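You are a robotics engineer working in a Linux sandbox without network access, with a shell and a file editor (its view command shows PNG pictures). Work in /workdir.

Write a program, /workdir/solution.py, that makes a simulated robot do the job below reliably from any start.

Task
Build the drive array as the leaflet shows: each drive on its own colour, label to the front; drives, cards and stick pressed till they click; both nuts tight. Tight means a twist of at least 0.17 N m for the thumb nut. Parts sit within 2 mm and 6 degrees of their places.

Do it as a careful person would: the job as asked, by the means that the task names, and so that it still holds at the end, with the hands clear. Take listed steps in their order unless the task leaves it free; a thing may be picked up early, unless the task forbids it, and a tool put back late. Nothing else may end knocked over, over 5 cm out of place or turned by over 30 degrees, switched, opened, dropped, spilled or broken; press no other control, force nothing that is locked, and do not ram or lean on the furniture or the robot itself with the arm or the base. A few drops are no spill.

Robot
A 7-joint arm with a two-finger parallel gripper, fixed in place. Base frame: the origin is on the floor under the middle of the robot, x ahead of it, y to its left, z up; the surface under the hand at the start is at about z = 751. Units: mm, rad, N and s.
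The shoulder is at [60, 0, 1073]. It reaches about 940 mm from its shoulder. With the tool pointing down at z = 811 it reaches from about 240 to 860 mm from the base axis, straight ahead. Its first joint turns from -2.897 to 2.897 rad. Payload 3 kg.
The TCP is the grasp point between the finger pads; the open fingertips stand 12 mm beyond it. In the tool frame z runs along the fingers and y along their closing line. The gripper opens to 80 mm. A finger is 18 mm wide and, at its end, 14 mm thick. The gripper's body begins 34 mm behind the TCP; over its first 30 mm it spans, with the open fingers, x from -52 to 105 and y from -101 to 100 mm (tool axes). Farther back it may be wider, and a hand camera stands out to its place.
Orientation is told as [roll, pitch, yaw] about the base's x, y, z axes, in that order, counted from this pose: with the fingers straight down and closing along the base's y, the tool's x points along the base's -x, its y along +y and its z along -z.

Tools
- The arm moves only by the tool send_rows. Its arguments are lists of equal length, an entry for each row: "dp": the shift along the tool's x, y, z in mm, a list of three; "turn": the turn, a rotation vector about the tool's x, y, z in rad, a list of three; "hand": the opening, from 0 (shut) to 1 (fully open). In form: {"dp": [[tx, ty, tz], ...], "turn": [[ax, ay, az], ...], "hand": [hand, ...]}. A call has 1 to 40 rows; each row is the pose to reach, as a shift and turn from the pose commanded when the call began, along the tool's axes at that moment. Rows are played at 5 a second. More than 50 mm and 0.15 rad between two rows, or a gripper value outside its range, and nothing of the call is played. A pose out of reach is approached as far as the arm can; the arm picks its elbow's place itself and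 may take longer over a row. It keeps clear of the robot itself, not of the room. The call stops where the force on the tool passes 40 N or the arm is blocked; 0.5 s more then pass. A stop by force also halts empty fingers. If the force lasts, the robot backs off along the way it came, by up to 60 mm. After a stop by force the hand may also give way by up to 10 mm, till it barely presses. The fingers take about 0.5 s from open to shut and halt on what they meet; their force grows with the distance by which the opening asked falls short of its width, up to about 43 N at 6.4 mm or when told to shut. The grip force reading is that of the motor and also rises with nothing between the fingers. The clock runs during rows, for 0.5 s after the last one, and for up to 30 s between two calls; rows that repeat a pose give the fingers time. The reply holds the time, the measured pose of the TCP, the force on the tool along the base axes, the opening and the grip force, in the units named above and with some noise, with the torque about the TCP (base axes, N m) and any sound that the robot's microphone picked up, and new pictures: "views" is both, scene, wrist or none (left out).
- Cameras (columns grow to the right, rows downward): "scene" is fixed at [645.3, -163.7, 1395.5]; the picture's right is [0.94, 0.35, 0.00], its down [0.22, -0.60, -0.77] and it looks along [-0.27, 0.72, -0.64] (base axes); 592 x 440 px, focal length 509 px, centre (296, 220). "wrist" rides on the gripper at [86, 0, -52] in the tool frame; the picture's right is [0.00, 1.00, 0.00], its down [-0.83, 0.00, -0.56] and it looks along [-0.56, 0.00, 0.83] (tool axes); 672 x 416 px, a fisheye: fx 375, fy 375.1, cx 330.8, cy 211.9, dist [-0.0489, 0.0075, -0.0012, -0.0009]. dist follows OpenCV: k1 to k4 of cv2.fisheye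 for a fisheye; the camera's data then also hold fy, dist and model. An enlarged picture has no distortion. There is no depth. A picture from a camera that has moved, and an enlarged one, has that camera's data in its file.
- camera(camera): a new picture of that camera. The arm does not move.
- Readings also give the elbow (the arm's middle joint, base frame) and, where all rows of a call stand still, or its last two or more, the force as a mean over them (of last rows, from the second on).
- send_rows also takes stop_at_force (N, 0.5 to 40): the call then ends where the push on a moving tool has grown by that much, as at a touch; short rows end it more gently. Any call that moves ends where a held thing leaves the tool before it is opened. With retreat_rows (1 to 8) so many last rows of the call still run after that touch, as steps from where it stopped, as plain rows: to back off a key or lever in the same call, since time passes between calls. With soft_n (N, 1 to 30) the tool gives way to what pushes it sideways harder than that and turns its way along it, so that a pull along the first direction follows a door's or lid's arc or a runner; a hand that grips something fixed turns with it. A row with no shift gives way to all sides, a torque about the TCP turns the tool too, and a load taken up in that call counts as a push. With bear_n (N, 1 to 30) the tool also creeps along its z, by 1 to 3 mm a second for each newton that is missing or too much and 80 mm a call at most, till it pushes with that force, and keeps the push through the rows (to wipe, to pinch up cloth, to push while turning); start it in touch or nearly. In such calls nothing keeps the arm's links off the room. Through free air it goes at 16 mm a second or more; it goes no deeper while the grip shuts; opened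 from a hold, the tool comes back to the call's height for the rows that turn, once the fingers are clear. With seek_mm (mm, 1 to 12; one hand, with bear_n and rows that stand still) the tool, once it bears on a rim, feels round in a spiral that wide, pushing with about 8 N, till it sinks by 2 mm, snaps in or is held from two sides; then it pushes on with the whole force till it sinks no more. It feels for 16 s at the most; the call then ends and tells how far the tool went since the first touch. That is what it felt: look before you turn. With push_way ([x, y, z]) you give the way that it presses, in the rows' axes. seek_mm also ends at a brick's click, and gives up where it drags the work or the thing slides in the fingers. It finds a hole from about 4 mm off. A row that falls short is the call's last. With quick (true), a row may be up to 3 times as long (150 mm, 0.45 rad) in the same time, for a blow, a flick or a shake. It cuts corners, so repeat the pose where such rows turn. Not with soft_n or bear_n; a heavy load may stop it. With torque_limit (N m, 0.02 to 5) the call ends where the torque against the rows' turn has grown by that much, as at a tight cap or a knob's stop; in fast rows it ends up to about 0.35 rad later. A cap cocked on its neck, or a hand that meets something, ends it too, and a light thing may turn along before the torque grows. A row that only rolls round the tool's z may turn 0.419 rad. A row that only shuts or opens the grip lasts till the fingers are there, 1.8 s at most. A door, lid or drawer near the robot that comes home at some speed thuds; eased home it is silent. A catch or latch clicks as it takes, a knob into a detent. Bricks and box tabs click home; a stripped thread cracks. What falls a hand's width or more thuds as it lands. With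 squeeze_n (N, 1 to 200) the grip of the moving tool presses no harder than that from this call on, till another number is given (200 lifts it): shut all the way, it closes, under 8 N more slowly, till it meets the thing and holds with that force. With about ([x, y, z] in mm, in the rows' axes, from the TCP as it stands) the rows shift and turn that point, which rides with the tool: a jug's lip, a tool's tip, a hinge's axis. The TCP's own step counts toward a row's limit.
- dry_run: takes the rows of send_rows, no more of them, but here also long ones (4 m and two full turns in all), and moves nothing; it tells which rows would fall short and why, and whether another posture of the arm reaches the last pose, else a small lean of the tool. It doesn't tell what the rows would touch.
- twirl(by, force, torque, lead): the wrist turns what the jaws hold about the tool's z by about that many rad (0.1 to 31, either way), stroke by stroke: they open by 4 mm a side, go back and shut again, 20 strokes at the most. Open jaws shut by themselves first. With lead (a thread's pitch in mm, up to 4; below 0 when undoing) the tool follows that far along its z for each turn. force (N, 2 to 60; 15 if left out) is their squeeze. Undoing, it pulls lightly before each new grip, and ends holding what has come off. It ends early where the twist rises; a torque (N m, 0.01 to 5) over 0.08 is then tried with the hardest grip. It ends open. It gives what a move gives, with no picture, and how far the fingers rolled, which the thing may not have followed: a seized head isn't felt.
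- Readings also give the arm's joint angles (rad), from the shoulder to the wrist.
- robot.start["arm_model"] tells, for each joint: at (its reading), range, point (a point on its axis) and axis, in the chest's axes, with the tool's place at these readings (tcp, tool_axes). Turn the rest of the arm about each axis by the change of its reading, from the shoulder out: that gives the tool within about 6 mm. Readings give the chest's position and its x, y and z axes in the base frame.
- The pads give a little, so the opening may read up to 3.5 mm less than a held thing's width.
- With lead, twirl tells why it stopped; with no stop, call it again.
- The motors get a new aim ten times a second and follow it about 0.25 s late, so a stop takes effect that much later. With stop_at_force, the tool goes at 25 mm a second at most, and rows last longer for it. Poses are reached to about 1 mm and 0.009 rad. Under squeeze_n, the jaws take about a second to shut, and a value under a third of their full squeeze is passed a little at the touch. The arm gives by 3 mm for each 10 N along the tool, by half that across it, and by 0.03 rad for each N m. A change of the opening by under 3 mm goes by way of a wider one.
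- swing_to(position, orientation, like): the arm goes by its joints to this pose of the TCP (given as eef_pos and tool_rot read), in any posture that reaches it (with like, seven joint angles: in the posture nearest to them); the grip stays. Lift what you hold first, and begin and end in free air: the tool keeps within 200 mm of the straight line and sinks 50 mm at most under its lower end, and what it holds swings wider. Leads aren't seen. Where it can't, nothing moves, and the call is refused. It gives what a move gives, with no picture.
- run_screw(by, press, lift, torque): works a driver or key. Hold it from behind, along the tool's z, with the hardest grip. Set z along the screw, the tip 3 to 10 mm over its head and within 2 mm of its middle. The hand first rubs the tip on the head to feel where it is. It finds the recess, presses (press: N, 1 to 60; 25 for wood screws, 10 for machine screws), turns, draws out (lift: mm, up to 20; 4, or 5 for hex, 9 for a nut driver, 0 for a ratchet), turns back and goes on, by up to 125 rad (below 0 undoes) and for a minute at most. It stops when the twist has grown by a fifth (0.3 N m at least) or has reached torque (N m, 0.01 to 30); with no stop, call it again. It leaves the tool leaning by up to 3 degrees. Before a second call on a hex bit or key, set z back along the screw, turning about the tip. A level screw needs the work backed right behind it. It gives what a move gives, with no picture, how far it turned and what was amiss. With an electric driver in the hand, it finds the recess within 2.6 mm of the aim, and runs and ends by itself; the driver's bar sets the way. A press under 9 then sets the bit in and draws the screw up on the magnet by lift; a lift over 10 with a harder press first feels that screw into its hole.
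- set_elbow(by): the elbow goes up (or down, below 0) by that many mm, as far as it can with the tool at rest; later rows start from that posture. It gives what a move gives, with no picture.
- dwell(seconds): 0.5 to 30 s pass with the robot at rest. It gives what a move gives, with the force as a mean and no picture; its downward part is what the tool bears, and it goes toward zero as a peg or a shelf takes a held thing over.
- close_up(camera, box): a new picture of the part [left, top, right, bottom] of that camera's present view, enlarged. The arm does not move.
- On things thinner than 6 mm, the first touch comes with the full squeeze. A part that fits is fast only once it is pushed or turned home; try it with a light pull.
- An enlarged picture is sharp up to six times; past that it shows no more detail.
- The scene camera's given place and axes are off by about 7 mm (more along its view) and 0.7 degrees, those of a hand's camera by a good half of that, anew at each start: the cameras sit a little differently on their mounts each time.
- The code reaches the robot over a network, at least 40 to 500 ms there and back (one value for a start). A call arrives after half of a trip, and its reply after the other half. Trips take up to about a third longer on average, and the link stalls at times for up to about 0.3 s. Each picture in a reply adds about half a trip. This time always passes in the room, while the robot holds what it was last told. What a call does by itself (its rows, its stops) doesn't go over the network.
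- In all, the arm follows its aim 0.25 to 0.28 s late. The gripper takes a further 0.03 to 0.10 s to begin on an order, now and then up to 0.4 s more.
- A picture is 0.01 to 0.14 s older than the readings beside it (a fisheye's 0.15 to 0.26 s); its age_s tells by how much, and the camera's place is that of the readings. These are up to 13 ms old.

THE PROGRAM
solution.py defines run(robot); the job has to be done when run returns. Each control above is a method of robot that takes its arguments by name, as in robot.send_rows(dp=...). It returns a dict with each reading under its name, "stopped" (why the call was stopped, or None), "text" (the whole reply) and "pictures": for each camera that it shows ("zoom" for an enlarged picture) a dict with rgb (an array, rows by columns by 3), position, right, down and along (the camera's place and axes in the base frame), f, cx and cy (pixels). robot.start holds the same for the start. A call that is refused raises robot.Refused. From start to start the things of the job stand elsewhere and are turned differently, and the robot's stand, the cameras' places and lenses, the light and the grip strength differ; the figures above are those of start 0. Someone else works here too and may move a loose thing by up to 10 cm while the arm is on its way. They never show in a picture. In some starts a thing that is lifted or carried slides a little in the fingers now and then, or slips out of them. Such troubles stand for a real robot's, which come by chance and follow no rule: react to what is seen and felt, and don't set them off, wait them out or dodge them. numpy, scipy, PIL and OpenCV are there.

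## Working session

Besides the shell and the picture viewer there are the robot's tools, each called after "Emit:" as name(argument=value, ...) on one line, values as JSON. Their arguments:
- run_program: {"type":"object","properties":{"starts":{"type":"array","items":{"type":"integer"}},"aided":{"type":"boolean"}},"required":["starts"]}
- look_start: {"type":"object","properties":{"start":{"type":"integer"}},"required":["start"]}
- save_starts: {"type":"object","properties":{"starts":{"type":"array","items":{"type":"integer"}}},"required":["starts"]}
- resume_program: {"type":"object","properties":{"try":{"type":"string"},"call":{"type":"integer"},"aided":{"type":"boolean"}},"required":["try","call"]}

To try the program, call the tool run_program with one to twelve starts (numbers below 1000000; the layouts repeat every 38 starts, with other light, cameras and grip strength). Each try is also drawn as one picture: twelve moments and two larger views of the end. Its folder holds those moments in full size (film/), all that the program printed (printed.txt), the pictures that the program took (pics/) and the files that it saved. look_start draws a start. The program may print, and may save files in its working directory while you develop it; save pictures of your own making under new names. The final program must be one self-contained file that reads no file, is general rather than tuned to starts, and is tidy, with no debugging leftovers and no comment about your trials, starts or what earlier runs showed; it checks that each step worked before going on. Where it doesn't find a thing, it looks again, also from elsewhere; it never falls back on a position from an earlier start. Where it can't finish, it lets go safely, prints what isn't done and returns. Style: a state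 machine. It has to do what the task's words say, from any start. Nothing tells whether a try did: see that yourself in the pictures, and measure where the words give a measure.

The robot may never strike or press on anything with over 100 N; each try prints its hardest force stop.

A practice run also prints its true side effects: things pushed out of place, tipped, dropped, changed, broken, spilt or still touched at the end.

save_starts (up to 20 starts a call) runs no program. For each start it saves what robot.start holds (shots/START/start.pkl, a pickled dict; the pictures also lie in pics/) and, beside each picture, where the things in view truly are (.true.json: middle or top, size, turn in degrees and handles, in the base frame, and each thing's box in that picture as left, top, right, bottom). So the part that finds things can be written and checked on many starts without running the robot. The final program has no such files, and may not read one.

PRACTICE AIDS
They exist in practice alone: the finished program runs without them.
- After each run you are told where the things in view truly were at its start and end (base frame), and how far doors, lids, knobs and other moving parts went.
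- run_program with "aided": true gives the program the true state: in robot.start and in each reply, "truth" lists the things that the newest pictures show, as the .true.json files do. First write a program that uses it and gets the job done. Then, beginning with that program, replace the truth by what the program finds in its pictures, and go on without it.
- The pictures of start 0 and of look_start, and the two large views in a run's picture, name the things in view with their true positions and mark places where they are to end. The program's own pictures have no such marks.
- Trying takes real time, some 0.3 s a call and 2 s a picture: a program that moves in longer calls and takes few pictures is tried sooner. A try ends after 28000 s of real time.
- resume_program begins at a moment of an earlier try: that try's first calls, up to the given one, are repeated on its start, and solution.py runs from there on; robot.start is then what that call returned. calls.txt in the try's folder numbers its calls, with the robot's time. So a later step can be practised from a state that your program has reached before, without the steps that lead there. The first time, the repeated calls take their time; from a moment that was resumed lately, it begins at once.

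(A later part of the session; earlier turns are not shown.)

```bash
cd /workdir && cat src/10_head.py src/20_models.py
```

```text
"""Builds the drive array that the leaflet shows.

Every part is found by fitting the edges of its model to pictures of the hand camera, which is
first calibrated on the chassis.  A grip is chosen that is free at the part's stand and at its
seat, the part is measured again in the fingers, and it is set in by feel.  A state machine
(class Job) takes the parts in the leaflet's order and checks every step before the next.

Units are mm, rad and N.  Poses are 4x4 matrices in the base frame.  A part's own frame has its
origin in the middle of its foot, with z up.
"""
import functools
import itertools
from collections import namedtuple

import cv2
import numpy as np
from scipy.optimize import least_squares
from scipy.spatial.transform import Rotation

UP = np.array([0.0, 0.0, 1.0])
TOOL_DOWN = np.diag([-1.0, 1.0, -1.0])


# ----------------------------------------------------------------------------- geometry

def rot(vector):
    return cv2.Rodrigues(np.asarray(vector, float))[0]


def rotvec(R):
    return Rotation.from_matrix(R).as_rotvec()


def frame(position=(0, 0, 0), R=np.eye(3)):
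    T = np.eye(4)
    T[:3, :3], T[:3, 3] = R, position
    return T


def flat(x=0.0, y=0.0, z=0.0, yaw=0.0):
    return frame((x, y, z), rot(UP * yaw))


def inverse(T):
    return frame(-T[:3, :3].T @ T[:3, 3], T[:3, :3].T)


def apply(T, points):
    return np.asarray(points, float) @ T[:3, :3].T + T[:3, 3]


def shifted(T, by):
    return frame(T[:3, 3] + by, T[:3, :3])


def raised(T, by):
    return shifted(T, UP * by)


def yaw_of(T):
    return np.arctan2(T[1, 0], T[0, 0])


def lean_of(T):
    return np.arccos(min(1.0, abs(T[2, 2])))


def angle_between(A, B):
    return np.linalg.norm(rotvec(A[:3, :3].T @ B[:3, :3]))


def distance(A, B):
    return np.linalg.norm(A[:3, 3] - B[:3, 3])


def unit(v):
    return v / (np.linalg.norm(v, axis=-1, keepdims=True) + 1e-12)


def wrapped(angle, period=2 * np.pi):
    return (angle + period / 2) % period - period / 2


def spaced(low, high, step):
    return np.linspace(low, high, max(2, int(np.ceil((high - low) / step)) + 1))


# ----------------------------------------------------------------------------- models

class Solid:
    """An upright block; `corner` rounds its upright edges and `bevel` its level ones."""

    def __init__(self, sx, sy, z0, z1, x=0.0, y=0.0, corner=0.0, bevel=0.0):
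        self.middle = np.array([x, y, (z0 + z1) / 2])
        self.half = np.array([sx, sy, z1 - z0]) / 2
        self.corner, self.bevel = corner, bevel

    def vertices(self):
        rings = []
        for a in np.linspace(0, np.pi / 2, 4 if self.bevel else 1):
            inset, rise = self.bevel * (1 - np.cos(a)), self.half[2] - self.bevel * (1 - np.sin(a))
            sx, sy = 2 * (self.half[:2] - inset)
            rings += [rounded(sx, sy, z, corner=max(0.0, self.corner - inset)) for z in (-rise, rise)]
        return np.vstack(rings) + self.middle

    def gap(self, points):
        """Distance of points from the block, below zero inside it."""
        d = np.abs(points - self.middle) - self.half
        d2 = d[..., :2] + self.corner
        side = np.linalg.norm(np.maximum(d2, 0), axis=-1) + np.minimum(d2.max(-1), 0) - self.corner
        d = np.stack([side, d[..., 2]], -1)
        return np.linalg.norm(np.maximum(d, 0), axis=-1) + np.minimum(d.max(-1), 0)

    def hides(self, eye, points, margin):
        """Whether the block, grown by margin, lies between the eye and each point."""
        half = self.half + margin
        if margin < 0:
            half = half - 0.45 * self.bevel - np.array([0.3, 0.3, 0]) * self.corner
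        way = points - eye
        way = np.where(np.abs(way) < 1e-9, 1e-9, way)
        a, b = (self.middle - half - eye) / way, (self.middle + half - eye) / way
        enter, leave = np.minimum(a, b).max(-1), np.maximum(a, b).min(-1)
        return (enter < leave) & (enter < 1) & (leave > 0)


def disc(diameter, z0, z1, x=0.0, y=0.0, bevel=0.0):
    return Solid(diameter, diameter, z0, z1, x, y, diameter / 2, bevel)


def rounded(sx, sy, z, x=0.0, y=0.0, corner=0.0):
    """The corners of a level rectangle, rounded if asked."""
    points = []
    steps = np.linspace(0, np.pi / 2, 1 if corner == 0 else 4 if corner < 5 else 9)
    for k, (u, v) in enumerate(((1, 1), (-1, 1), (-1, -1), (1, -1))):
        for a in steps + k * np.pi / 2:
            points.append([x + u * (sx / 2 - corner) + corner * np.cos(a),
                           y + v * (sy / 2 - corner) + corner * np.sin(a), z])
    return np.array(points)


def circle(diameter, z, x=0.0, y=0.0):
    a = np.arange(16) * np.pi / 8
    r = diameter / 2 * 1.013
    return np.c_[x + r * np.cos(a), y + r * np.sin(a), np.full(16, z)]


def loop(points, normal=UP):
    """Edges (start, end, normals of the two faces beside it) round a flat figure."""
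    return [(a, b, normal, normal) for a, b in zip(points, np.roll(points, -1, 0))]


def block_edges(solid):
    edges, axes = [], np.eye(3)
    for k, u, v in itertools.product(range(3), (-1, 1), (-1, 1)):
        n1, n2 = u * axes[(k + 1) % 3], v * axes[(k + 2) % 3]
        mid = solid.middle + (n1 + n2) * solid.half
        edges.append((mid - axes[k] * solid.half, mid + axes[k] * solid.half, n1, n2))
    return edges


def cut(starts, ends, step):
    """Cuts segments into pieces: their middles, their spans and the segments they stem from."""
    length = np.linalg.norm(ends - starts, axis=1)
    count = np.where(length > 0.25, np.ceil(length / step), 0).astype(int)
    source = np.repeat(np.arange(len(starts)), count)
    place = np.arange(len(source)) - np.repeat(np.cumsum(count) - count, count) + 0.5
    span = (ends - starts)[source] / count[source, None]
    return starts[source] + span * place[:, None], span, source


class Model:
    """solids: what takes up room; edges: sharp lines; curved: solids seen by their outline."""

    def __init__(self, solids, edges=(), curved=(), step=5.0):
        self.solids, self.step = list(solids), step
        self.curved = [s.vertices() for s in curved]
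        self.corners = np.vstack([s.vertices() for s in solids])
        self.height = self.corners[:, 2].max()
        self.middle = UP * self.height / 2
        self.radius = np.linalg.norm(self.corners - self.middle, axis=1).max()
        edges = np.array(edges, float).reshape(-1, 4, 3)
        self.points, self.spans, source = cut(edges[:, 0], edges[:, 1], step)
        self.normals = edges[source, 2:]

    def seen_edges(self, eye):
        """Middles and spans of the edge pieces that an eye in the model's frame can see."""
        facing = np.einsum('nkj,nj->nk', self.normals, unit(eye - self.points)).max(1) > 0.03
        points, spans = [self.points[facing]], [self.spans[facing]]
        for vertices in self.curved:
            along = unit(vertices.mean(0) - eye)
            side = unit(np.cross(along, [0.3, 0.5, 0.1]))
            v = (vertices - eye) @ np.array([side, np.cross(along, side), along]).T
            hull = vertices[cv2.convexHull(np.float32(v[:, :2] / v[:, 2:] * 1e3), returnPoints=False)[:, 0]]
            p, s, _ = cut(hull, np.roll(hull, -1, 0), self.step)
            points.append(p)
            spans.append(s)
        points, spans = np.vstack(points), np.vstack(spans)
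        hidden = np.any([s.hides(eye, points, -0.25) for s in self.solids], axis=0)
        return points[~hidden], spans[~hidden]


TABLE, MAT = 752.0, np.array([820.0, 400.0])
BOARD, POST_X, POST_TOP = 14.0, 43.2, 148.0
BAYS = {'red': -36.0, 'yellow': -12.0, 'green': 12.0, 'blue': 36.0}


def chassis_model():
    sockets = [(8.1, 74.3, 19.1, -108, 24), (8.7, 77.1, 22.1, -72, 0), (17.1, 9.4, 25.4, 95, -48)]
    frames = [(22.4, 38.8, 22, -107.3, -37.6), (29.8, 64.8, 24, 79.5, 14.5), (10.8, 64.8, 24, 110.4, 14.5),
              (23.8, 99, 18, -40.8, 0), (23.8, 99, 18, 40.8, 0)]
    pads = [(53.9, 12.9, 20, 0, y) for y in BAYS.values()]
    solids = [Solid(250, 132, 0, BOARD - 0.5)] + [disc(6, BOARD, POST_TOP, x) for x in (-POST_X, POST_X)]
    solids += [Solid(sx, sy, BOARD, z, x, y) for sx, sy, z, x, y in sockets + frames + pads]
    edges = [e for figure in sockets + pads for e in loop(rounded(*figure))]
    edges += [e for y in BAYS.values() for e in loop(rounded(44, 2.9, 20.1, 0, y))]
    return Model(solids, edges, solids[1:3], step=7)


def comb_model():
    """The origin lies under the hole, and the teeth point along +x."""
    back, floor, tip = -7.7, 5.5, 12.3
    figure = [(back, -48), (tip, -48)]
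    for y in BAYS.values():
        figure += [(tip, y - 7.55), (floor, y - 7.55), (floor, y + 7.55), (tip, y + 7.55)]
    figure += [(tip, 48), (back, 48)]
    body = Solid(tip - back, 96, 0, 60, (tip + back) / 2)
    sides = [e for e in block_edges(body) if min(e[0][2], e[1][2]) < 59 and (e[0][2] != e[1][2] or e[0][0] < 0)]
    return Model([body], loop(np.array([(x, y, 60) for x, y in figure])) + loop(circle(7.2, 60)) + sides)


def card_model():
    """The heat sink is on the -x side."""
    board, tab, sink = Solid(1.6, 91.7, 8, 64), Solid(1.6, 70, 0, 8), Solid(8.2, 32, 19, 45, -4.9)
    fins = [(np.array([-9, y, 19]), np.array([-9, y, 45]), [-1, 0, 0], [0, np.sign(y), 0]) for y in (-16, 16)]
    return Model([board, tab, sink], block_edges(board) + fins)


def drive_model():
    """The label is on the -y side."""
    body, cap = Solid(69.4, 9.2, 0, 100), Solid(69.8, 9.6, 100, 110, corner=1.9, bevel=0.8)
    return Model([body, cap], [e for e in block_edges(body) if min(e[0][2], e[1][2]) < 99], [cap])


def plate_model():
    sheet, handle = Solid(106, 99.4, 0, 4), Solid(14, 60, 4, 20, corner=2, bevel=1)
    holes = [e for x in (-POST_X, POST_X) for e in loop(circle(7.5, 4, x))]
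    return Model([sheet, handle], loop(rounded(106, 99.4, 4)) + holes, [handle], step=7)


def block_model(*size):
    body = Solid(*size)
    return Model([body], block_edges(body))


def curved_model(solids, edges=()):
    return Model(solids, edges, solids, step=3)


MODELS = {
    'chassis': chassis_model(),
    'battery': curved_model([Solid(17.8, 33.5, 0, 42, corner=3.6, bevel=1)], loop(rounded(11.5, 26.5, 41.8, corner=2))),
    'memory': block_model(1.4, 68, 0, 30),
    'card': card_model(),
    'filter': block_model(6, 59.7, 0, 60),
    'stick': curved_model([Solid(18, 8, 12, 48.2, corner=2.8, bevel=2.5), Solid(12, 4.5, 0, 12.5)]),
    'fan': block_model(24.8, 59.7, 0, 60),
    'comb': comb_model(),
    'sleeve': curved_model([disc(15, 0, 57)], loop(circle(14.4, 57)) + loop(circle(7, 57))),
    'drive': drive_model(),
    'plate': plate_model(),
    'nut': curved_model([disc(24, 10, 20), disc(13, 0, 10)], loop(circle(6.5, 20))),
}
```

```bash
cd /workdir && cat src/30_vision.py src/35_finder.py
```

```text
# ----------------------------------------------------------------------------- pictures and fitting

CAMERA_PLACE = np.array([86.39, 0.0, -52.1])
CAMERA_AXES = np.array([[0, 1, 0], [-0.8269, 0, -0.5624], [-0.5624, 0, 0.8269]])


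class Picture:
    """A picture with its camera, which sits on `carrier`; screens: (solids, pose) of the robot."""

    def __init__(self, data, carrier, mount, screens):
        self.rgb = np.asarray(data['rgb'])
        self.size = np.array(self.rgb.shape[1::-1])
        self.f = np.array([data['f'], data.get('fy', data['f'])])
        self.centre = np.array([data['cx'], data['cy']]) - 0.5
        self.dist = data.get('dist') if data.get('model') == 'fisheye' else None
        self.given = np.array(data['position'], float), np.array([data[k] for k in ('right', 'down', 'along')], float)
        self.carrier, self.screens = carrier, screens
        self.cast = np.zeros(3, np.float32)
        self.correct(mount)

    def tone(self):
        return cv2.GaussianBlur(np.sqrt(np.float32(self.rgb) + 4), (0, 0), 0.8)

    def correct(self, mount):
        """mount: how the camera truly sits, as shift (mm) and turn (mrad) in the carrier's axes."""
        R = self.carrier[:3, :3]
        self.eye = self.given[0] + R @ mount[:3]
        self.axes = self.given[1] @ rot(R @ mount[3:] / 1000).T

    def project(self, points):
        return self.pixels((points - self.eye) @ self.axes.T)

    def pixels(self, v):
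        if self.dist is None:
            return v[..., :2] / np.maximum(v[..., 2:], 1e-3) * self.f + self.centre
        r = np.linalg.norm(v[..., :2], axis=-1, keepdims=True) + 1e-9
        a = np.minimum(np.arctan2(r, v[..., 2:]), 1.4)
        return v[..., :2] / r * a * np.polyval([*self.dist[::-1], 1], a * a) * self.f + self.centre

    def inside(self, pixels, border=2):
        return ((pixels > border) & (pixels < self.size - 1 - border)).all(-1)

    def unhidden(self, points, others=()):
        """Which points are hidden neither by the robot nor by the (model, pose) pairs."""
        clear = np.ones(points.shape[:-1], bool)
        for solids, pose in self.screens + [(m.solids, T) for m, T in others]:
            back = inverse(pose)
            eye, local = apply(back, self.eye), apply(back, points)
            for solid in solids:
                clear &= ~solid.hides(eye, local, 0.6)
        return clear

    def past_robot(self):
        """For each pixel, 1 where the robot does not cover it."""
        free = np.ones(self.rgb.shape[:2], np.uint8)
        for solids, pose in self.screens:
            for solid in solids:
                v = (apply(pose, solid.middle + (solid.vertices() - solid.middle) * 1.25) - self.eye) @ self.axes.T
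                if v[:, 2].min() > 5:
                    cv2.fillConvexPoly(free, cv2.convexHull(np.int32(np.clip(self.pixels(v), -3000, 3000))), 0)
        return free


def finger_solids(opening, sides=(-1, 1)):
    """From the pad up: width, inner and outer face, and the span along the tool's z."""
    steps = [(18.4, 0, 13.8, -6, 12), (19, 3, 17, -10, -6), (20, 6, 19.8, -15, -10),
             (20.5, 8, 23, -21, -15), (21, 9, 25.5, -34, -21)]
    return [Solid(width, outer - inner, z0, z1, 0, side * (opening + inner + outer) / 2)
            for side in sides for width, inner, outer, z0, z1 in steps]


def sample(image, pixels):
    grid = np.float32(pixels).reshape(len(pixels), -1, 2)
    values = cv2.remap(image, grid[..., 0], grid[..., 1], cv2.INTER_LINEAR, borderMode=cv2.BORDER_REPLICATE)
    return values.reshape(pixels.shape[:-1] + image.shape[2:])


class Edges:
    """A model's edge pieces in one picture, with the strength of the colour step across each."""
    STEP = 0.5

    def __init__(self, picture, model, pose, reach, others=(), floor=-1.0):
        points, spans = model.seen_edges(apply(inverse(pose), picture.eye))
        world = apply(pose, points)
        pixel = picture.project(world)
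        along = picture.project(apply(pose, points + spans / 2)) - picture.project(apply(pose, points - spans / 2))
        length = np.linalg.norm(along, axis=1)
        keep = picture.inside(pixel, 5) & picture.unhidden(world, others) & (points[:, 2] > floor) & (length > 1)
        self.picture, self.points, self.pixel = picture, points[keep], pixel[keep]
        self.normal = unit(along[keep])[:, ::-1] * [1, -1]
        self.scale = picture.f[0] / np.linalg.norm(world[keep] - picture.eye, axis=1)
        self.weight = np.minimum(length[keep] / self.scale / model.step, 1.0)
        if not keep.any():
            self.offsets, self.strength = np.zeros(3), np.zeros((0, 3))
            return
        n = int(np.clip(reach * self.scale.mean(), 3, 90) / self.STEP)
        self.offsets = np.arange(-n, n + 1) * self.STEP
        across = np.arange(-n - 2, n + 3) * self.STEP
        grid = (self.pixel[:, None, None] + self.normal[:, None, None] * across[None, :, None, None]
                + along[keep][:, None, None] * np.linspace(-0.4, 0.4, 7)[None, None, :, None])
        profile = sample(picture.tone, grid).mean(2)
        self.strength = np.linalg.norm(profile[:, 4:] - profile[:, :-4], axis=-1)

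    def shift(self, pose):
        """How far, in pixels, each piece lies from where it was sampled."""
        return ((self.picture.project(apply(pose, self.points)) - self.pixel) * self.normal).sum(1)

    def merit(self, blur):
        """Strength from 0 to 1, only where it peaks, spread over blur pixels."""
        s = np.float32(self.strength)
        crisp = np.maximum(s - cv2.blur(s, (25, 1), borderType=cv2.BORDER_REPLICATE) * 0.8, 0)
        width = 2 * int(blur / self.STEP / 2) + 1
        spread = cv2.dilate(crisp / (crisp + 0.35), np.ones((1, width), np.uint8))
        return cv2.GaussianBlur(spread, (0, 0), sigmaX=0.5 + width / 4, sigmaY=0.01)

    def match(self, window):
        """Picks the likeliest step within about window mm of each piece."""
        s = self.strength
        peak = np.zeros(s.shape, bool)
        peak[:, 1:-1] = (s[:, 1:-1] > s[:, :-2]) & (s[:, 1:-1] >= s[:, 2:])
        near = np.exp(-0.5 * (self.offsets / np.maximum(window * self.scale, 1.2)[:, None]) ** 2)
        value = peak * s / (s + 0.5) * near
        row, k = np.arange(len(s)), np.clip(value.argmax(1), 1, s.shape[1] - 2)
        a, b, c = s[row, k - 1], s[row, k], s[row, k + 1]
        self.found = self.offsets[k] + self.STEP * np.clip(0.5 * (a - c) / np.minimum(a - 2 * b + c, -1e-6), -1, 1)
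        self.trust = (value[row, k] > 0.02) * np.clip((b - 0.08) / 0.5, 0, 1)

    def misfit(self, pose):
        return (self.shift(pose) - self.found) / self.scale


Fit = namedtuple('Fit', 'pose quality edges spread')


def twisted(pose, basis, x, pivot):
    """The pose moved by x along basis (rows: shift and turn about the pivot, in the model's axes)."""
    twist = x @ basis
    R = rot(twist[3:])
    return pose @ frame(twist[:3] + pivot - R @ pivot, R)


def slopes(edges, pose, basis, pivot):
    return np.stack([edges.shift(twisted(pose, basis, x, pivot)) - edges.shift(pose)
                     for x in np.eye(len(basis)) * 0.01], 1) * 100


def search(sets, pose, basis, pivot, limits):
    """The best of a grid of moves along the first rows of basis."""
    step = max(0.35, np.prod(2 * np.array(limits)) ** (1 / len(limits)) / 9000 ** (1 / len(limits)))
    grid = np.array(list(itertools.product(*[spaced(-v, v, step) for v in limits])))
    basis = basis[:len(limits)]
    score = -0.03 * ((grid / limits) ** 2).sum(1) * sum(e.weight.sum() for e in sets) / 3
    for e in sets:
        merit = e.merit(step * e.scale.mean())
        k = np.rint((grid @ slopes(e, pose, basis, pivot).T - e.offsets[0]) / e.STEP).astype(int)
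        score += merit[np.arange(len(merit)), np.clip(k, 0, merit.shape[1] - 1)] @ e.weight
    return twisted(pose, basis, grid[score.argmax()], pivot), step


def fit(pictures, model, pose, basis, limits, doubt, pivot=None, others=(), floor=-1.0):
    """Fits a model to pictures, starting from pose.

    basis: the ways it may move, each scaled to move its edges by about 1 mm.  The first
    len(limits) ways are searched that far; doubt tells how far each way is expected to be off.
    """
    pivot = model.middle if pivot is None else pivot

    def gather(at, reach):
        sets = [Edges(p, model, at, reach, others, floor) for p in pictures]
        return [e for e in sets if len(e.points)]

    while len(limits):
        sets = gather(pose, 1.2 * np.linalg.norm(limits) + 1)
        if not sets:
            break
        pose, step = search(sets, pose, basis, pivot, limits)
        limits = [min(v, 2.5 * step) for v in limits] if step > 0.6 else ()
    start, x = pose, np.zeros(len(basis))
    for window in (0.7, 0.5, 0.35, 0.3):
        sets = gather(pose, 3 * window)
        if not sets:
            return Fit(pose, 0.0, [], np.full(len(basis), 99.0))
        for e in sets:
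            e.match(window)
        J = np.vstack([slopes(e, pose, basis, pivot) / e.scale[:, None] for e in sets])
        r = np.concatenate([e.misfit(pose) for e in sets])
        tolerance = np.concatenate([np.maximum(0.6 * window, 0.6 / e.scale) for e in sets])
        w = np.concatenate([e.weight * e.trust for e in sets])
        prior, dx = np.diag(1 / np.square(doubt)), np.zeros(len(basis))
        for _ in range(4):
            agree = 1 / (1 + ((r + J @ dx) / tolerance) ** 2) ** 2
            H = J.T * (w * agree / 0.3 ** 2) @ J + prior
            dx = -np.linalg.solve(H, J.T @ (w * agree / 0.3 ** 2 * r) + prior @ x)
        x += dx
        pose = twisted(start, basis, x, pivot)
    good = np.abs(r + J @ dx) < 2 * tolerance
    quality = w[good].sum() / max(sum(e.weight.sum() for e in sets), 4.0)
    return Fit(pose, quality, sets, np.sqrt(np.diag(np.linalg.inv(H))))


def free_basis(model):
    """Shift along x and y, turn about z; then shift along z, turn about x and about y."""
    return np.diag([1, 1, 1] + [1 / model.radius] * 3)[[0, 1, 5, 2, 3, 4]]


def calibrate(pictures, model, start, fits, doubt):
    """How a camera sits (see Picture.correct) and where the model is, as far as each is in doubt."""
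    basis, doubt = free_basis(model), np.array(doubt)
    sets = [e for f in fits for e in f.edges]

    def posed(x):
        for picture in pictures:
            picture.correct(x[:6])
        return twisted(start, basis, x[6:], np.zeros(3))

    def misfit(x):
        pose = posed(x)
        return np.concatenate([e.misfit(pose) * np.sqrt(e.weight * e.trust) for e in sets] + [0.2 * x / doubt])

    x = np.zeros(12)
    for window, loss, scale in ((0.6, 'soft_l1', 0.5), (0.4, 'cauchy', 0.2), (0.3, 'cauchy', 0.15)):
        x = least_squares(misfit, x, loss=loss, f_scale=scale, x_scale=doubt).x
        pose = posed(x)
        sets = [e for e in (Edges(p, model, pose, 3 * window) for p in pictures) if len(e.points)]
        for e in sets:
            e.match(window)
    return x[:6], pose, np.median(np.abs(np.concatenate([e.misfit(pose)[e.trust > 0.5] for e in sets])))

# ----------------------------------------------------------------------------- finding things

PALETTE = {
    'mat': (172, 160, 132), 'board': (50, 86, 60), 'purple': (112, 80, 135), 'teal': (55, 100, 98),
    'crimson': (105, 45, 40), 'white': (215, 207, 183), 'orange': (260, 152, 80), 'black': (72, 71, 69),
    'steel': (150, 146, 139), 'brass': (215, 168, 76), 'red': (205, 75, 66), 'yellow': (235, 195, 62),
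    'green': (82, 158, 90), 'blue': (76, 112, 192),
}


def shade(rgb):
    """Two measures of hue and one of brightness, all of which the light merely shifts."""
    r, g, b = np.moveaxis(np.log(np.float32(rgb) + 12), -1, 0)
    return np.stack([r - g, b - g, (r + g + b) / 3], -1)


def likeness(shades, colour):
    """From 0 to 1; a colour may show paler or deeper, and darker or lighter, than it is."""
    aim = shade(PALETTE[colour])
    depth = np.linalg.norm(aim[:2])
    way = aim[:2] / (depth + 1e-3)
    d = shades - aim
    along, across = d[..., :2] @ way, d[..., :2] @ [way[1], -way[0]]
    slack = 0.05 + 0.3 * depth * (colour != 'mat'), 0.05 + 0.12 * depth
    return np.float32(np.exp(-0.5 * ((along / slack[0]) ** 2 + (across / slack[1]) ** 2 + (d[..., 2] / 0.45) ** 2)))


def balance(picture, points):
    """Sets the picture's colour cast from points that mostly lie on the bare mat."""
    pixels = picture.project(points)
    pixels = pixels[picture.inside(pixels) & picture.unhidden(points)]
    if len(pixels) > 12:
        picture.cast = np.median(shade(sample(picture.rgb, pixels)), axis=0) - shade(PALETTE['mat'])


# lines: middles and spans of level edge pieces; patches: (colour, points, weight); period: of its turn
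Template = namedtuple('Template', 'lines patches period')


class Overview:
    """Pictures laid onto level planes above a patch of the table, to find things by template."""
    BINS = 8

    def __init__(self, pictures, place, size, step):
        self.pictures, self.place, self.step = pictures, place, step
        x, y = np.meshgrid(*[np.arange(-s / 2, s / 2, step) for s in size])
        self.grid = np.stack([x, y, 0 * x], -1)
        self.maps = {}

    def views(self, z):
        points = apply(self.place, self.grid + UP * z)
        for picture in self.pictures:
            pixels = np.float32(picture.project(points))
            yield picture, pixels, picture.inside(pixels) & (sample(picture.past_robot, pixels) > 0)

    def edge_maps(self, z):
        """For each direction, how clearly the pictures agree on an edge along it."""
        if z not in self.maps:
            total, count = 0, 0.5
            for picture, pixels, seen in self.views(z):
                tone = cv2.GaussianBlur(sample(picture.tone, pixels), (0, 0), 0.6)
                gx, gy = (cv2.Sobel(tone, cv2.CV_32F, *d) / 4 for d in ((1, 0), (0, 1)))
                xx, yy, xy = (cv2.blur(v.sum(-1), (3, 3)) for v in (gx * gx, gy * gy, gx * gy))
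                size = np.sqrt(xx + yy)
                gain = seen / ((size + 0.6) * (size + 0.05))
                total = total + np.array([np.maximum(((yy - xx) * np.cos(a) - 2 * xy * np.sin(a)) * gain, 0)
                                          for a in np.arange(self.BINS) * 2 * np.pi / self.BINS], np.float32)
                count = count + seen
            self.maps[z] = np.float32(total / count)
        return self.maps[z]

    def colour_map(self, z, colour):
        if (z, colour) not in self.maps:
            total, count = 0, 0.5
            for picture, pixels, seen in self.views(z):
                total = total + seen * likeness(shade(sample(picture.rgb, pixels)) - picture.cast, colour)
                count = count + seen
            self.maps[z, colour] = np.float32(total / count)
        return self.maps[z, colour]

    def summed(self, layers, points, yaw):
        """For each place, the mean of the layers at the points turned by yaw."""
        h, w = self.grid.shape[:2]
        total = np.zeros((h, w), np.float32)
        for layer, (x, y) in zip(layers, np.rint(apply(flat(yaw=yaw), points)[:, :2] / self.step).astype(int)):
            if abs(x) < w and abs(y) < h:
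                total[max(0, -y):h - max(0, y), max(0, -x):w - max(0, x)] += \
                    layer[max(0, y):h - max(0, -y), max(0, x):w - max(0, -x)]
        return total / len(points)

    def find(self, template, count=1, apart=20.0, allowed=True):
        """The best matches as (score, pose), the best first."""
        points, spans = template.lines
        heights = [4 * int(round(z / 4)) for z in points[:, 2]]
        slants = np.arctan2(spans[:, 1], spans[:, 0])
        radius = np.linalg.norm(points[:, :2], axis=1).max()
        best = turn = np.zeros(self.grid.shape[:2], np.float32)
        for yaw in spaced(0, template.period, 1.6 * self.step / radius)[:-1]:
            bins = np.rint((slants + yaw) / np.pi * self.BINS).astype(int) % self.BINS
            lines = self.summed([self.edge_maps(z)[k] for z, k in zip(heights, bins)], points, yaw)
            colours = sum(weight * self.summed([self.colour_map(p[0, 2], colour)] * len(p), p, yaw)
                          for colour, p, weight in template.patches)
            score = lines * (0.1 + np.maximum(colours, 0))
            best, turn = np.maximum(best, score), np.where(score > best, np.float32(yaw), turn)
        best, found = best * allowed, []
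        for _ in range(count):
            k = np.unravel_index(best.argmax(), best.shape)
            found.append((float(best[k]), self.place @ flat(*self.grid[k][:2], 0, turn[k])))
            best[np.linalg.norm(self.grid - self.grid[k], axis=-1) < apart] = 0
        return found


def ring(figure, step):
    return cut(figure, np.roll(figure, -1, 0), step)[:2]


def spread(pieces, count):
    """So many of the edge pieces, evenly spread along their length."""
    length = np.cumsum(np.linalg.norm(pieces[1], axis=1))
    pick = np.searchsorted(length, (np.arange(count) + 0.5) / count * length[-1])
    return pieces[0][pick], pieces[1][pick]


def lattice(xs, ys, z):
    return np.array([(x, y, z) for x in xs for y in ys], float)


def chassis_template():
    patches = [('board', lattice(range(-110, 111, 44), (-55, 55), BOARD), 0.6)]
    patches += [(colour, lattice((-18, 0, 18), (y - 3.5, y + 3.5), 20), 0.15) for colour, y in BAYS.items()]
    return Template(ring(rounded(248, 130, BOARD), 20), patches, 2 * np.pi)


def mat_template():
    inner, outer = (ring(rounded(*MAT + 2 * d, 0), 70)[0] for d in (-25, 25))
    return Template(ring(rounded(*MAT, 0), 50), [('mat', inner, 1.0), ('mat', outer, -0.6)], np.pi)


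def part_template(model, colours, rest=np.eye(4), period=2 * np.pi):
    """What a part shows from above as it rests; colours: one for each of its solids, or None."""
    points, spans = model.seen_edges(apply(inverse(rest), UP * 500))
    points, spans = apply(rest, points), spans @ rest[:3, :3].T
    level = np.abs(spans[:, 2]) < 0.3 * np.linalg.norm(spans, axis=1)
    patches = []
    for solid, colour in zip(model.solids, colours):
        if colour:
            corners = apply(rest, solid.vertices())
            low, high = corners.min(0), corners.max(0)
            z = 4 * int((high[2] - min(4.0, (high[2] - low[2]) / 2)) / 4 + 0.5)
            (x, y), size = (low + high)[:2] / 2, (high - low)[:2]
            for extent, weight in ((np.maximum(size - 4, 0.5), 1.0), (size + 12, -0.6)):
                figure = rounded(*extent, z, x, y, extent.min() / (2 if size.max() < 1.1 * size.min() < 30 else 8))
                patches.append((colour, spread(ring(figure, 1), 10)[0], weight / sum(map(bool, colours))))
    return Template(spread((points[level], spans[level]), 40), patches, period)
```

```bash
cd /workdir && cat src/40_arm.py src/50_room.py
```

```text
# ----------------------------------------------------------------------------- the arm

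Posture = namedtuple('Posture', 'joints slack balls')


class Chain:
    """The arm's joints, with the elbow at its top."""
    UPPER, FORE, KNEE, WRIST, HAND = 316.0, 384.0, 82.5, 88.0, 207.0
    RADII = np.array([46, 46, 52, 46, 58, 58, 45, 62, 62])
    BOUNDS = np.array([[-2.8, 2.8], [-1.6, 1.6], [0.78, 3.0], [-1.3, 1.3], [0.12, 3.0], [-3.55, 1.98]])

    def __init__(self, start):
        self.shoulder = np.add(start['chest position'], start['arm_model']['point'][0])

    def solve(self, tools):
        """For tool poses: joints 1, 2 and 4 to 7, how far they are from their bounds, balls on the arm."""
        z, tcp = tools[..., :3, 2], tools[..., :3, 3]
        hub = tcp - self.HAND * z - self.shoulder
        axis = unit(np.cross(UP, hub))
        a, b = np.hypot(self.UPPER, self.KNEE), np.hypot(self.FORE, self.KNEE)
        bend_a, bend_b = np.arctan2(self.KNEE, self.UPPER), np.arctan2(self.KNEE, self.FORE)
        for _ in range(10):
            wrist = hub - self.WRIST * unit(np.cross(z, axis))
            out, d = unit(wrist * [1, 1, 0]), np.linalg.norm(wrist, axis=-1)
            q2 = (np.arccos(wrist[..., 2] / d) - bend_a
                  - np.arccos(np.clip((a * a + d * d - b * b) / (2 * a * d), -1, 1)))
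            q4 = np.pi + bend_a + bend_b - np.arccos(np.clip((a * a + b * b - d * d) / (2 * a * b), -1, 1))
            fore = out * np.sin(q2 + q4)[..., None] + UP * np.cos(q2 + q4)[..., None]
            axis = unit(axis + 2 * unit(np.cross(fore, z)))

        def turn(u, v, about):
            return np.arctan2((np.cross(u, v) * about).sum(-1), (u * v).sum(-1))

        joints = np.stack([np.arctan2(out[..., 1], out[..., 0]), q2, q4, turn(np.cross(UP, out), axis, fore),
                           turn(fore, z, axis), wrapped(turn(axis, tools[..., :3, 1], z) + 0.785) - 0.785], -1)
        slack = np.minimum(joints - self.BOUNDS[:, 0], self.BOUNDS[:, 1] - joints).min(-1)
        wrist = wrist + self.shoulder
        balls = [tcp - k * z for k in (120, 160, 207, 235)]
        balls += [wrist - back * fore + side * axis for back, side in ((0, 0), (0, 75), (100, 85), (200, 30), (280, 0))]
        return Posture(joints, slack, np.stack(balls, -2))

    def tool(self, joints):
        q1, q2, q4, q5, q6, q7 = joints
        upper = rot(UP * q1) @ rot([0, q2, 0])
        fore = upper @ rot([0, q4, 0])
        hand = fore @ rot(UP * q5) @ rot([0, q6, 0])
        tcp = upper @ [self.KNEE, 0, self.UPPER] + fore @ [-self.KNEE, 0, self.FORE] + hand @ [-self.WRIST, 0, self.HAND]
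        return frame(self.shoulder + tcp, hand @ rot(UP * q7))

    def sweep(self, start, goal):
        """Tool poses on the way from one set of joints to another."""
        count = int(np.abs(goal - start).max() / 0.04) + 2
        return [self.tool(q) for q in np.linspace(start, goal, count)]


def between(A, B, share):
    turn = rot(share * rotvec(A[:3, :3].T @ B[:3, :3]))
    return frame(A[:3, 3] + share * (B[:3, 3] - A[:3, 3]), A[:3, :3] @ turn)


def line(A, B, step):
    count = int(np.ceil(max(distance(A, B) / step, angle_between(A, B) / 0.1, 1e-6)))
    return [between(A, B, (k + 1) / count) for k in range(count)]


class Arm:
    """Keeps the commanded and the measured pose; a move tells whether it ran to its end."""

    def __init__(self, robot):
        self.robot, self.chain = robot, Chain(robot.start)
        self.bias, self.grip, self.heard = np.zeros(3), 80.0, ''
        self.note(robot.start)

    def note(self, reply, aim=None):
        """Takes in the readings; after a stop the commanded pose is the measured one."""
        self.read = frame(reply['eef_pos'], Rotation.from_euler('xyz', reply['tool_rot']).as_matrix() @ TOOL_DOWN)
        self.opening, self.elbow = reply['opening'], np.array(reply['elbow'])
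        self.force = np.array(reply.get('mean force', reply['contact_force']), float)
        self.heard += str(reply.get('heard') or '')
        self.stopped = reply['stopped'] or next((k for k in reply if k.startswith('out of reach')), None)
        self.aim = self.read if self.stopped or aim is None else aim
        self.settled = False
        return not self.stopped

    @property
    def pose(self):
        """The tool's pose as the hand camera's data have it."""
        return shifted(self.read, self.bias)

    def rows(self, poses, **options):
        """Plays one row for each pose."""
        for first in range(0, len(poses), 40):
            aims = poses[first:first + 40]
            steps = [inverse(self.aim) @ T for T in aims]
            reply = self.robot.send_rows(dp=[T[:3, 3].tolist() for T in steps],
                                         turn=[rotvec(T[:3, :3]).tolist() for T in steps],
                                         hand=[self.grip / 80] * len(steps), **options)
            if not self.note(reply, aims[-1]):
                return False
        return True

    def move(self, goal):
        return self.rows(line(self.aim, goal, 35))

    def rest(self, rows=2):
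        self.settled = self.rows([self.aim] * rows)
        return self.settled

    def swing(self, goal):
        """Goes by the joints, and so keeps the elbow at its top."""
        like = np.insert(self.chain.solve(goal).joints, 2, 0.0)
        angles = Rotation.from_matrix(goal[:3, :3] @ TOOL_DOWN).as_euler('xyz')
        try:
            reply = self.robot.swing_to(position=goal[:3, 3].tolist(), orientation=angles.tolist(), like=like.tolist())
        except self.robot.Refused:
            joints = self.chain.solve(self.aim).joints, self.chain.solve(goal).joints
            return self.rows(self.chain.sweep(*joints)[1:-1] + [goal])
        return self.note(reply, goal)

    def feel(self, goal, force, step=5):
        """Moves slowly to the goal, till the push has grown by force."""
        start = self.aim
        if self.rows(line(start, goal, step), stop_at_force=force):
            return True
        if 'on the row' in self.stopped:
            way = unit((goal - start)[:3, 3])
            self.aim = shifted(start, way * (way @ (self.read - start)[:3, 3]))
        return False

    def trimmed(self, target, point):
        """The aim that brings the tool to the target, most exactly at a point in its own axes.

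        The arm takes its aim in steps of 1 mm and half a degree, so the trims are such steps too.
        """
        pose, notch = self.pose, np.radians(0.5)
        turn = rot(np.round(rotvec(target[:3, :3] @ pose[:3, :3].T) / notch * 0.85) * notch)
        miss = apply(target, point) - pose[:3, 3] - turn @ pose[:3, :3] @ point
        return frame(self.aim[:3, 3] + np.round(miss * [0.85, 0.85, 1]), turn @ self.aim[:3, :3])

    def lower(self, target, point, heights, force=5):
        """Comes down to these heights over the target and trims on the way, since joints at rest stick."""
        return all(self.feel(self.trimmed(raised(target, h), point), force) for h in heights)

    def seek(self):
        """Feels round on a rim till the held part sinks."""
        self.rows([self.aim] * 3, bear_n=10, seek_mm=4, push_way=(self.aim[:3, :3].T @ -UP).tolist())
        self.aim = self.read

        self.grip = float(np.clip(opening, 0, 80))
        return self.rest(3)


class Eyes:
    """The two cameras; mounts: how each of them truly sits (see Picture.correct)."""

    def __init__(self, arm):
        self.arm, self.robot = arm, arm.robot
        self.first = self.robot.start['pictures']
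        self.mounts = {'wrist': np.zeros(6), 'scene': np.zeros(6)}
        self.casts = {'wrist': np.zeros(3, np.float32), 'scene': np.zeros(3, np.float32)}

    def wrap(self, camera, data, tool):
        fingers = finger_solids(self.arm.opening)
        if camera == 'wrist':
            carrier, screens = tool, [(fingers + [Solid(44, 204, -100, -34)], tool)]
        else:
            shoulder, elbow, balls = self.arm.chain.shoulder, self.arm.elbow, self.arm.chain.solve(tool).balls
            links = [(a, b, 60) for a, b in ((shoulder - UP * 330, shoulder), (shoulder, elbow), (elbow, balls[-1]))]
            spots = [(p, r) for a, b, r in links for p in np.linspace(a, b, 4)] + list(zip(balls, Chain.RADII))
            cubes = [Solid(1.7 * r, 1.7 * r, z - r, z + r, x, y) for (x, y, z), r in spots]
            carrier, screens = np.eye(4), [(fingers + BODY, tool), (cubes, np.eye(4))]
        picture = Picture(data, carrier, self.mounts[camera], screens)
        picture.cast = self.casts[camera]
        return picture

    def lens(self, camera, tool):
        """The camera as it would stand with the tool there; its picture is of no use."""
        data = dict(self.first[camera])
        if camera == 'wrist':
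            data.update(zip(('right', 'down', 'along'), CAMERA_AXES @ tool[:3, :3].T), position=apply(tool, CAMERA_PLACE))
        return self.wrap(camera, data, tool)

    def picture(self, camera, points=None):
        """A new picture, enlarged round the points if some are given."""
        arm = self.arm
        if not arm.settled:
            arm.rest()
        if points is None:
            data = self.robot.camera(camera=camera)['pictures'][camera]
        else:
            lens = self.lens(camera, arm.pose)
            pixels = np.clip(lens.project(points), 0, lens.size)
            shape = np.ones(2) if camera == 'wrist' else lens.size / lens.size[0]
            half = shape * np.clip((np.ptp(pixels, axis=0) / shape).max() / 2, 50, 200)
            middle = np.clip((pixels.min(0) + pixels.max(0)) / 2, half, lens.size - half)
            box = [int(v) for v in np.r_[middle - half, middle + half]]
            data = self.robot.close_up(camera=camera, box=box)['pictures']['zoom']
        tool = arm.pose
        if camera == 'wrist':
            tool = shifted(arm.read, data['position'] - apply(arm.read, CAMERA_PLACE))
            arm.bias += 0.3 * (tool - arm.pose)[:3, 3]
        return self.wrap(camera, data, tool)

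# ----------------------------------------------------------------------------- room for the hand

def skin(solids, step):
    """Points on the outer faces of some blocks."""
    faces = []
    for solid in solids:
        grid = np.array(list(itertools.product(*[spaced(-h, h, step) for h in solid.half])))
        faces.append(grid[(np.abs(grid) > solid.half - 1e-6).any(1)] + solid.middle)
    points = np.vstack(faces)
    probes = points[:, None] + 0.5 * np.vstack([np.eye(3), -np.eye(3)])
    return points[(np.min([solid.gap(probes) for solid in solids], axis=0) > 0.1).any(1)]


BODY = [Solid(39, 202, -46, -34), Solid(48, 204, -64, -46), Solid(56, 206, -80, -64), Solid(64, 208, -126, -80),
        Solid(25, 32, -81, -45, -40), Solid(31, 27, -79, -45, 91), Solid(50, 14, -98, -68, 56),
        Solid(70, 68, -152, -113, 0, -58)]
BODY_SKIN, FINGER_SKIN = skin(BODY, 6), skin(finger_solids(0, [1]), 3)
BODY_CORNERS = np.vstack([s.vertices() for s in BODY])


def hand_corners(opening=80.0):
    return np.vstack([BODY_CORNERS, Solid(18.6, opening + 28, -6, 12).vertices()])


HAND_CORNERS = hand_corners()


def placed(tools, points):
    return points @ np.swapaxes(tools[..., :3, :3], -1, -2) + tools[..., None, :3, 3]


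class Relief:
    """For each height, how far a spot on the table is from the nearest thing that stands higher."""
    CELL, SIZE = 0.5, MAT + 200

    def __init__(self, mat, obstacles):
        self.back = inverse(mat @ flat(*-self.SIZE / 2))
        shapes = [apply(self.back @ pose, solid.vertices()) for model, pose in obstacles for solid in model.solids]
        tops = np.array([2 * np.ceil(shape[:, 2].max() / 2 - 0.1) for shape in shapes])
        self.tops = np.unique(tops)
        free = np.ones(np.int32(self.SIZE[::-1] / self.CELL), np.uint8)
        self.layers = np.full((len(self.tops) + 1, *free.shape), 255, np.uint8)
        for level in reversed(range(len(self.tops))):
            for k in np.flatnonzero(tops == self.tops[level]):
                cv2.fillConvexPoly(free, cv2.convexHull(np.int32(shapes[k][:, :2] / self.CELL * 8)), 0, shift=3)
            self.layers[level] = cv2.convertScaleAbs(cv2.distanceTransform(free, cv2.DIST_L2, 5), alpha=4 * self.CELL)

    def gaps(self, tools, points):
        """For each tool pose, the gaps beside points that are given in its axes."""
        p = placed(np.float32(self.back @ tools), np.float32(points))
        column, row = (np.clip(np.int32(p[..., k] / self.CELL + 0.5), 0, self.layers.shape[2 - k] - 1) for k in (0, 1))
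        return self.layers[np.searchsorted(self.tops, p[..., 2] - 1.5), row, column] / np.float32(4) * (p[..., 2] > 0.3)

    def finger_gap(self, tools, openings):
        sides = [tools @ frame(R=np.diag([1, side, 1])) for side in (1, -1)]
        for side in sides:
            side[..., :3, 3] += side[..., :3, 1] * np.reshape(openings, (-1, 1)) / 2
        return np.min([self.gaps(side, FINGER_SKIN).min(-1) for side in sides], axis=0)

    def body_gap(self, tools, balls):
        gap = self.gaps(tools, BODY_SKIN).min(-1)
        for sink, girth in ((1.0, 0.6), (0.8, 0.85), (0.5, 1.0)):
            beside = self.gaps(np.eye(4), balls - sink * Chain.RADII[:, None] * UP) - girth * Chain.RADII
            gap = np.minimum(gap, np.where(beside < 0, 0, 60).min(-1))
        return gap


class Room:
    """The mat (x to the wall at its left end, y to the robot), and the ways above it."""
    ABOVE_ALL = POST_TOP + 27

    def __init__(self, chain, mat):
        self.chain, self.mat = chain, mat

    @property
    def table(self):
        return self.mat[2, 3]

    def wall_gap(self, points):
        """Distance from the wall beside the mat and from the leaflet that leans behind it."""
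        x, y, z = np.moveaxis(apply(inverse(self.mat), points), -1, 0)
        leaflet = np.maximum(0.875 * (y + MAT[1] / 2 + 28) + 0.485 * z, np.maximum(z - 265, x - 230))
        return np.minimum(MAT[0] / 2 + 21 - x, leaflet)

    def margin(self, tools, outline=HAND_CORNERS):
        """The arm's posture for tool poses, and its distance from wall and leaflet."""
        posture = self.chain.solve(tools)
        gap = np.minimum((self.wall_gap(posture.balls) - self.chain.RADII).min(-1),
                         self.wall_gap(placed(tools, outline)).min(-1))
        return posture, gap

    def too_low(self, tools, outline):
        return self.table + self.ABOVE_ALL - placed(tools, outline)[..., 2].min(-1)

    def aloft(self, tool, outline=HAND_CORNERS):
        """The pose raised till the hand and its load are above everything on the table."""
        return raised(tool, max(0.0, self.too_low(tool, outline)))

    def legs(self, start, goal, outline, depth=3):
        """Stops on the way between two poses aloft, so that no swing sinks; and all poses passed."""
        passed = self.chain.sweep(*(self.chain.solve(T).joints for T in (start, goal)))
        dips = self.too_low(np.array(passed), outline)
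        if dips.max() < 8 or depth == 0:
            return [goal], passed
        stop = raised(passed[dips.argmax()], dips.max() + 10)
        first, second = self.legs(start, stop, outline, depth - 1), self.legs(stop, goal, outline, depth - 1)
        return first[0] + second[0], first[1] + second[1]

    def route(self, start, goal, outline):
        """Stops between two poses aloft, by a detour where the wall asks for it."""
        middle = self.chain.solve(frame(self.mat[:3, 3] + UP * 330, TOOL_DOWN)).joints
        ways = [[start, goal]]
        for share in (0.4, 1.0):
            a, b = (self.aloft(self.chain.tool(np.r_[(q + share * (middle - q))[:5], q[5]]), outline)
                    for q in self.chain.solve(np.array([start, goal])).joints)
            ways += [[start, a, goal], [start, b, goal], [start, a, b, goal]]
        best, best_gap = None, -np.inf
        for way in ways:
            stops, passed = (sum(lists, []) for lists in zip(*[self.legs(a, b, outline) for a, b in zip(way, way[1:])]))
            gaps = self.margin(np.array(passed), outline)[1]
            gap = min(gaps.min() - min(gaps[0], gaps[-1], 30) + 1, 0)
            if gap > best_gap:
                best, best_gap = stops, gap
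            if gap == 0:
                break
        return best

    def viewpoints(self, target, distances, spare=30):
        """Free tool poses above everything from which the hand camera looks at the target."""
        out = unit((target - self.chain.shoulder) * [1, 1, 0])
        turns = [rot(np.cross(out, UP) * lean) @ rot(UP * yaw) @ rot([0, pitch, 0]) @ TOOL_DOWN
                 for lean in (0, 0.3) for pitch in (0, 0.3, 0.6) for yaw in np.arange(24) * np.pi / 12]
        tools = np.array([frame(target - R @ (CAMERA_PLACE + d * CAMERA_AXES[2]), R) for R in turns for d in distances])
        posture, gap = self.margin(tools)
        free = (posture.slack > 0.05) & (gap > spare) & (self.too_low(tools, HAND_CORNERS) < 0)
        return tools[free], posture.joints[free]
```

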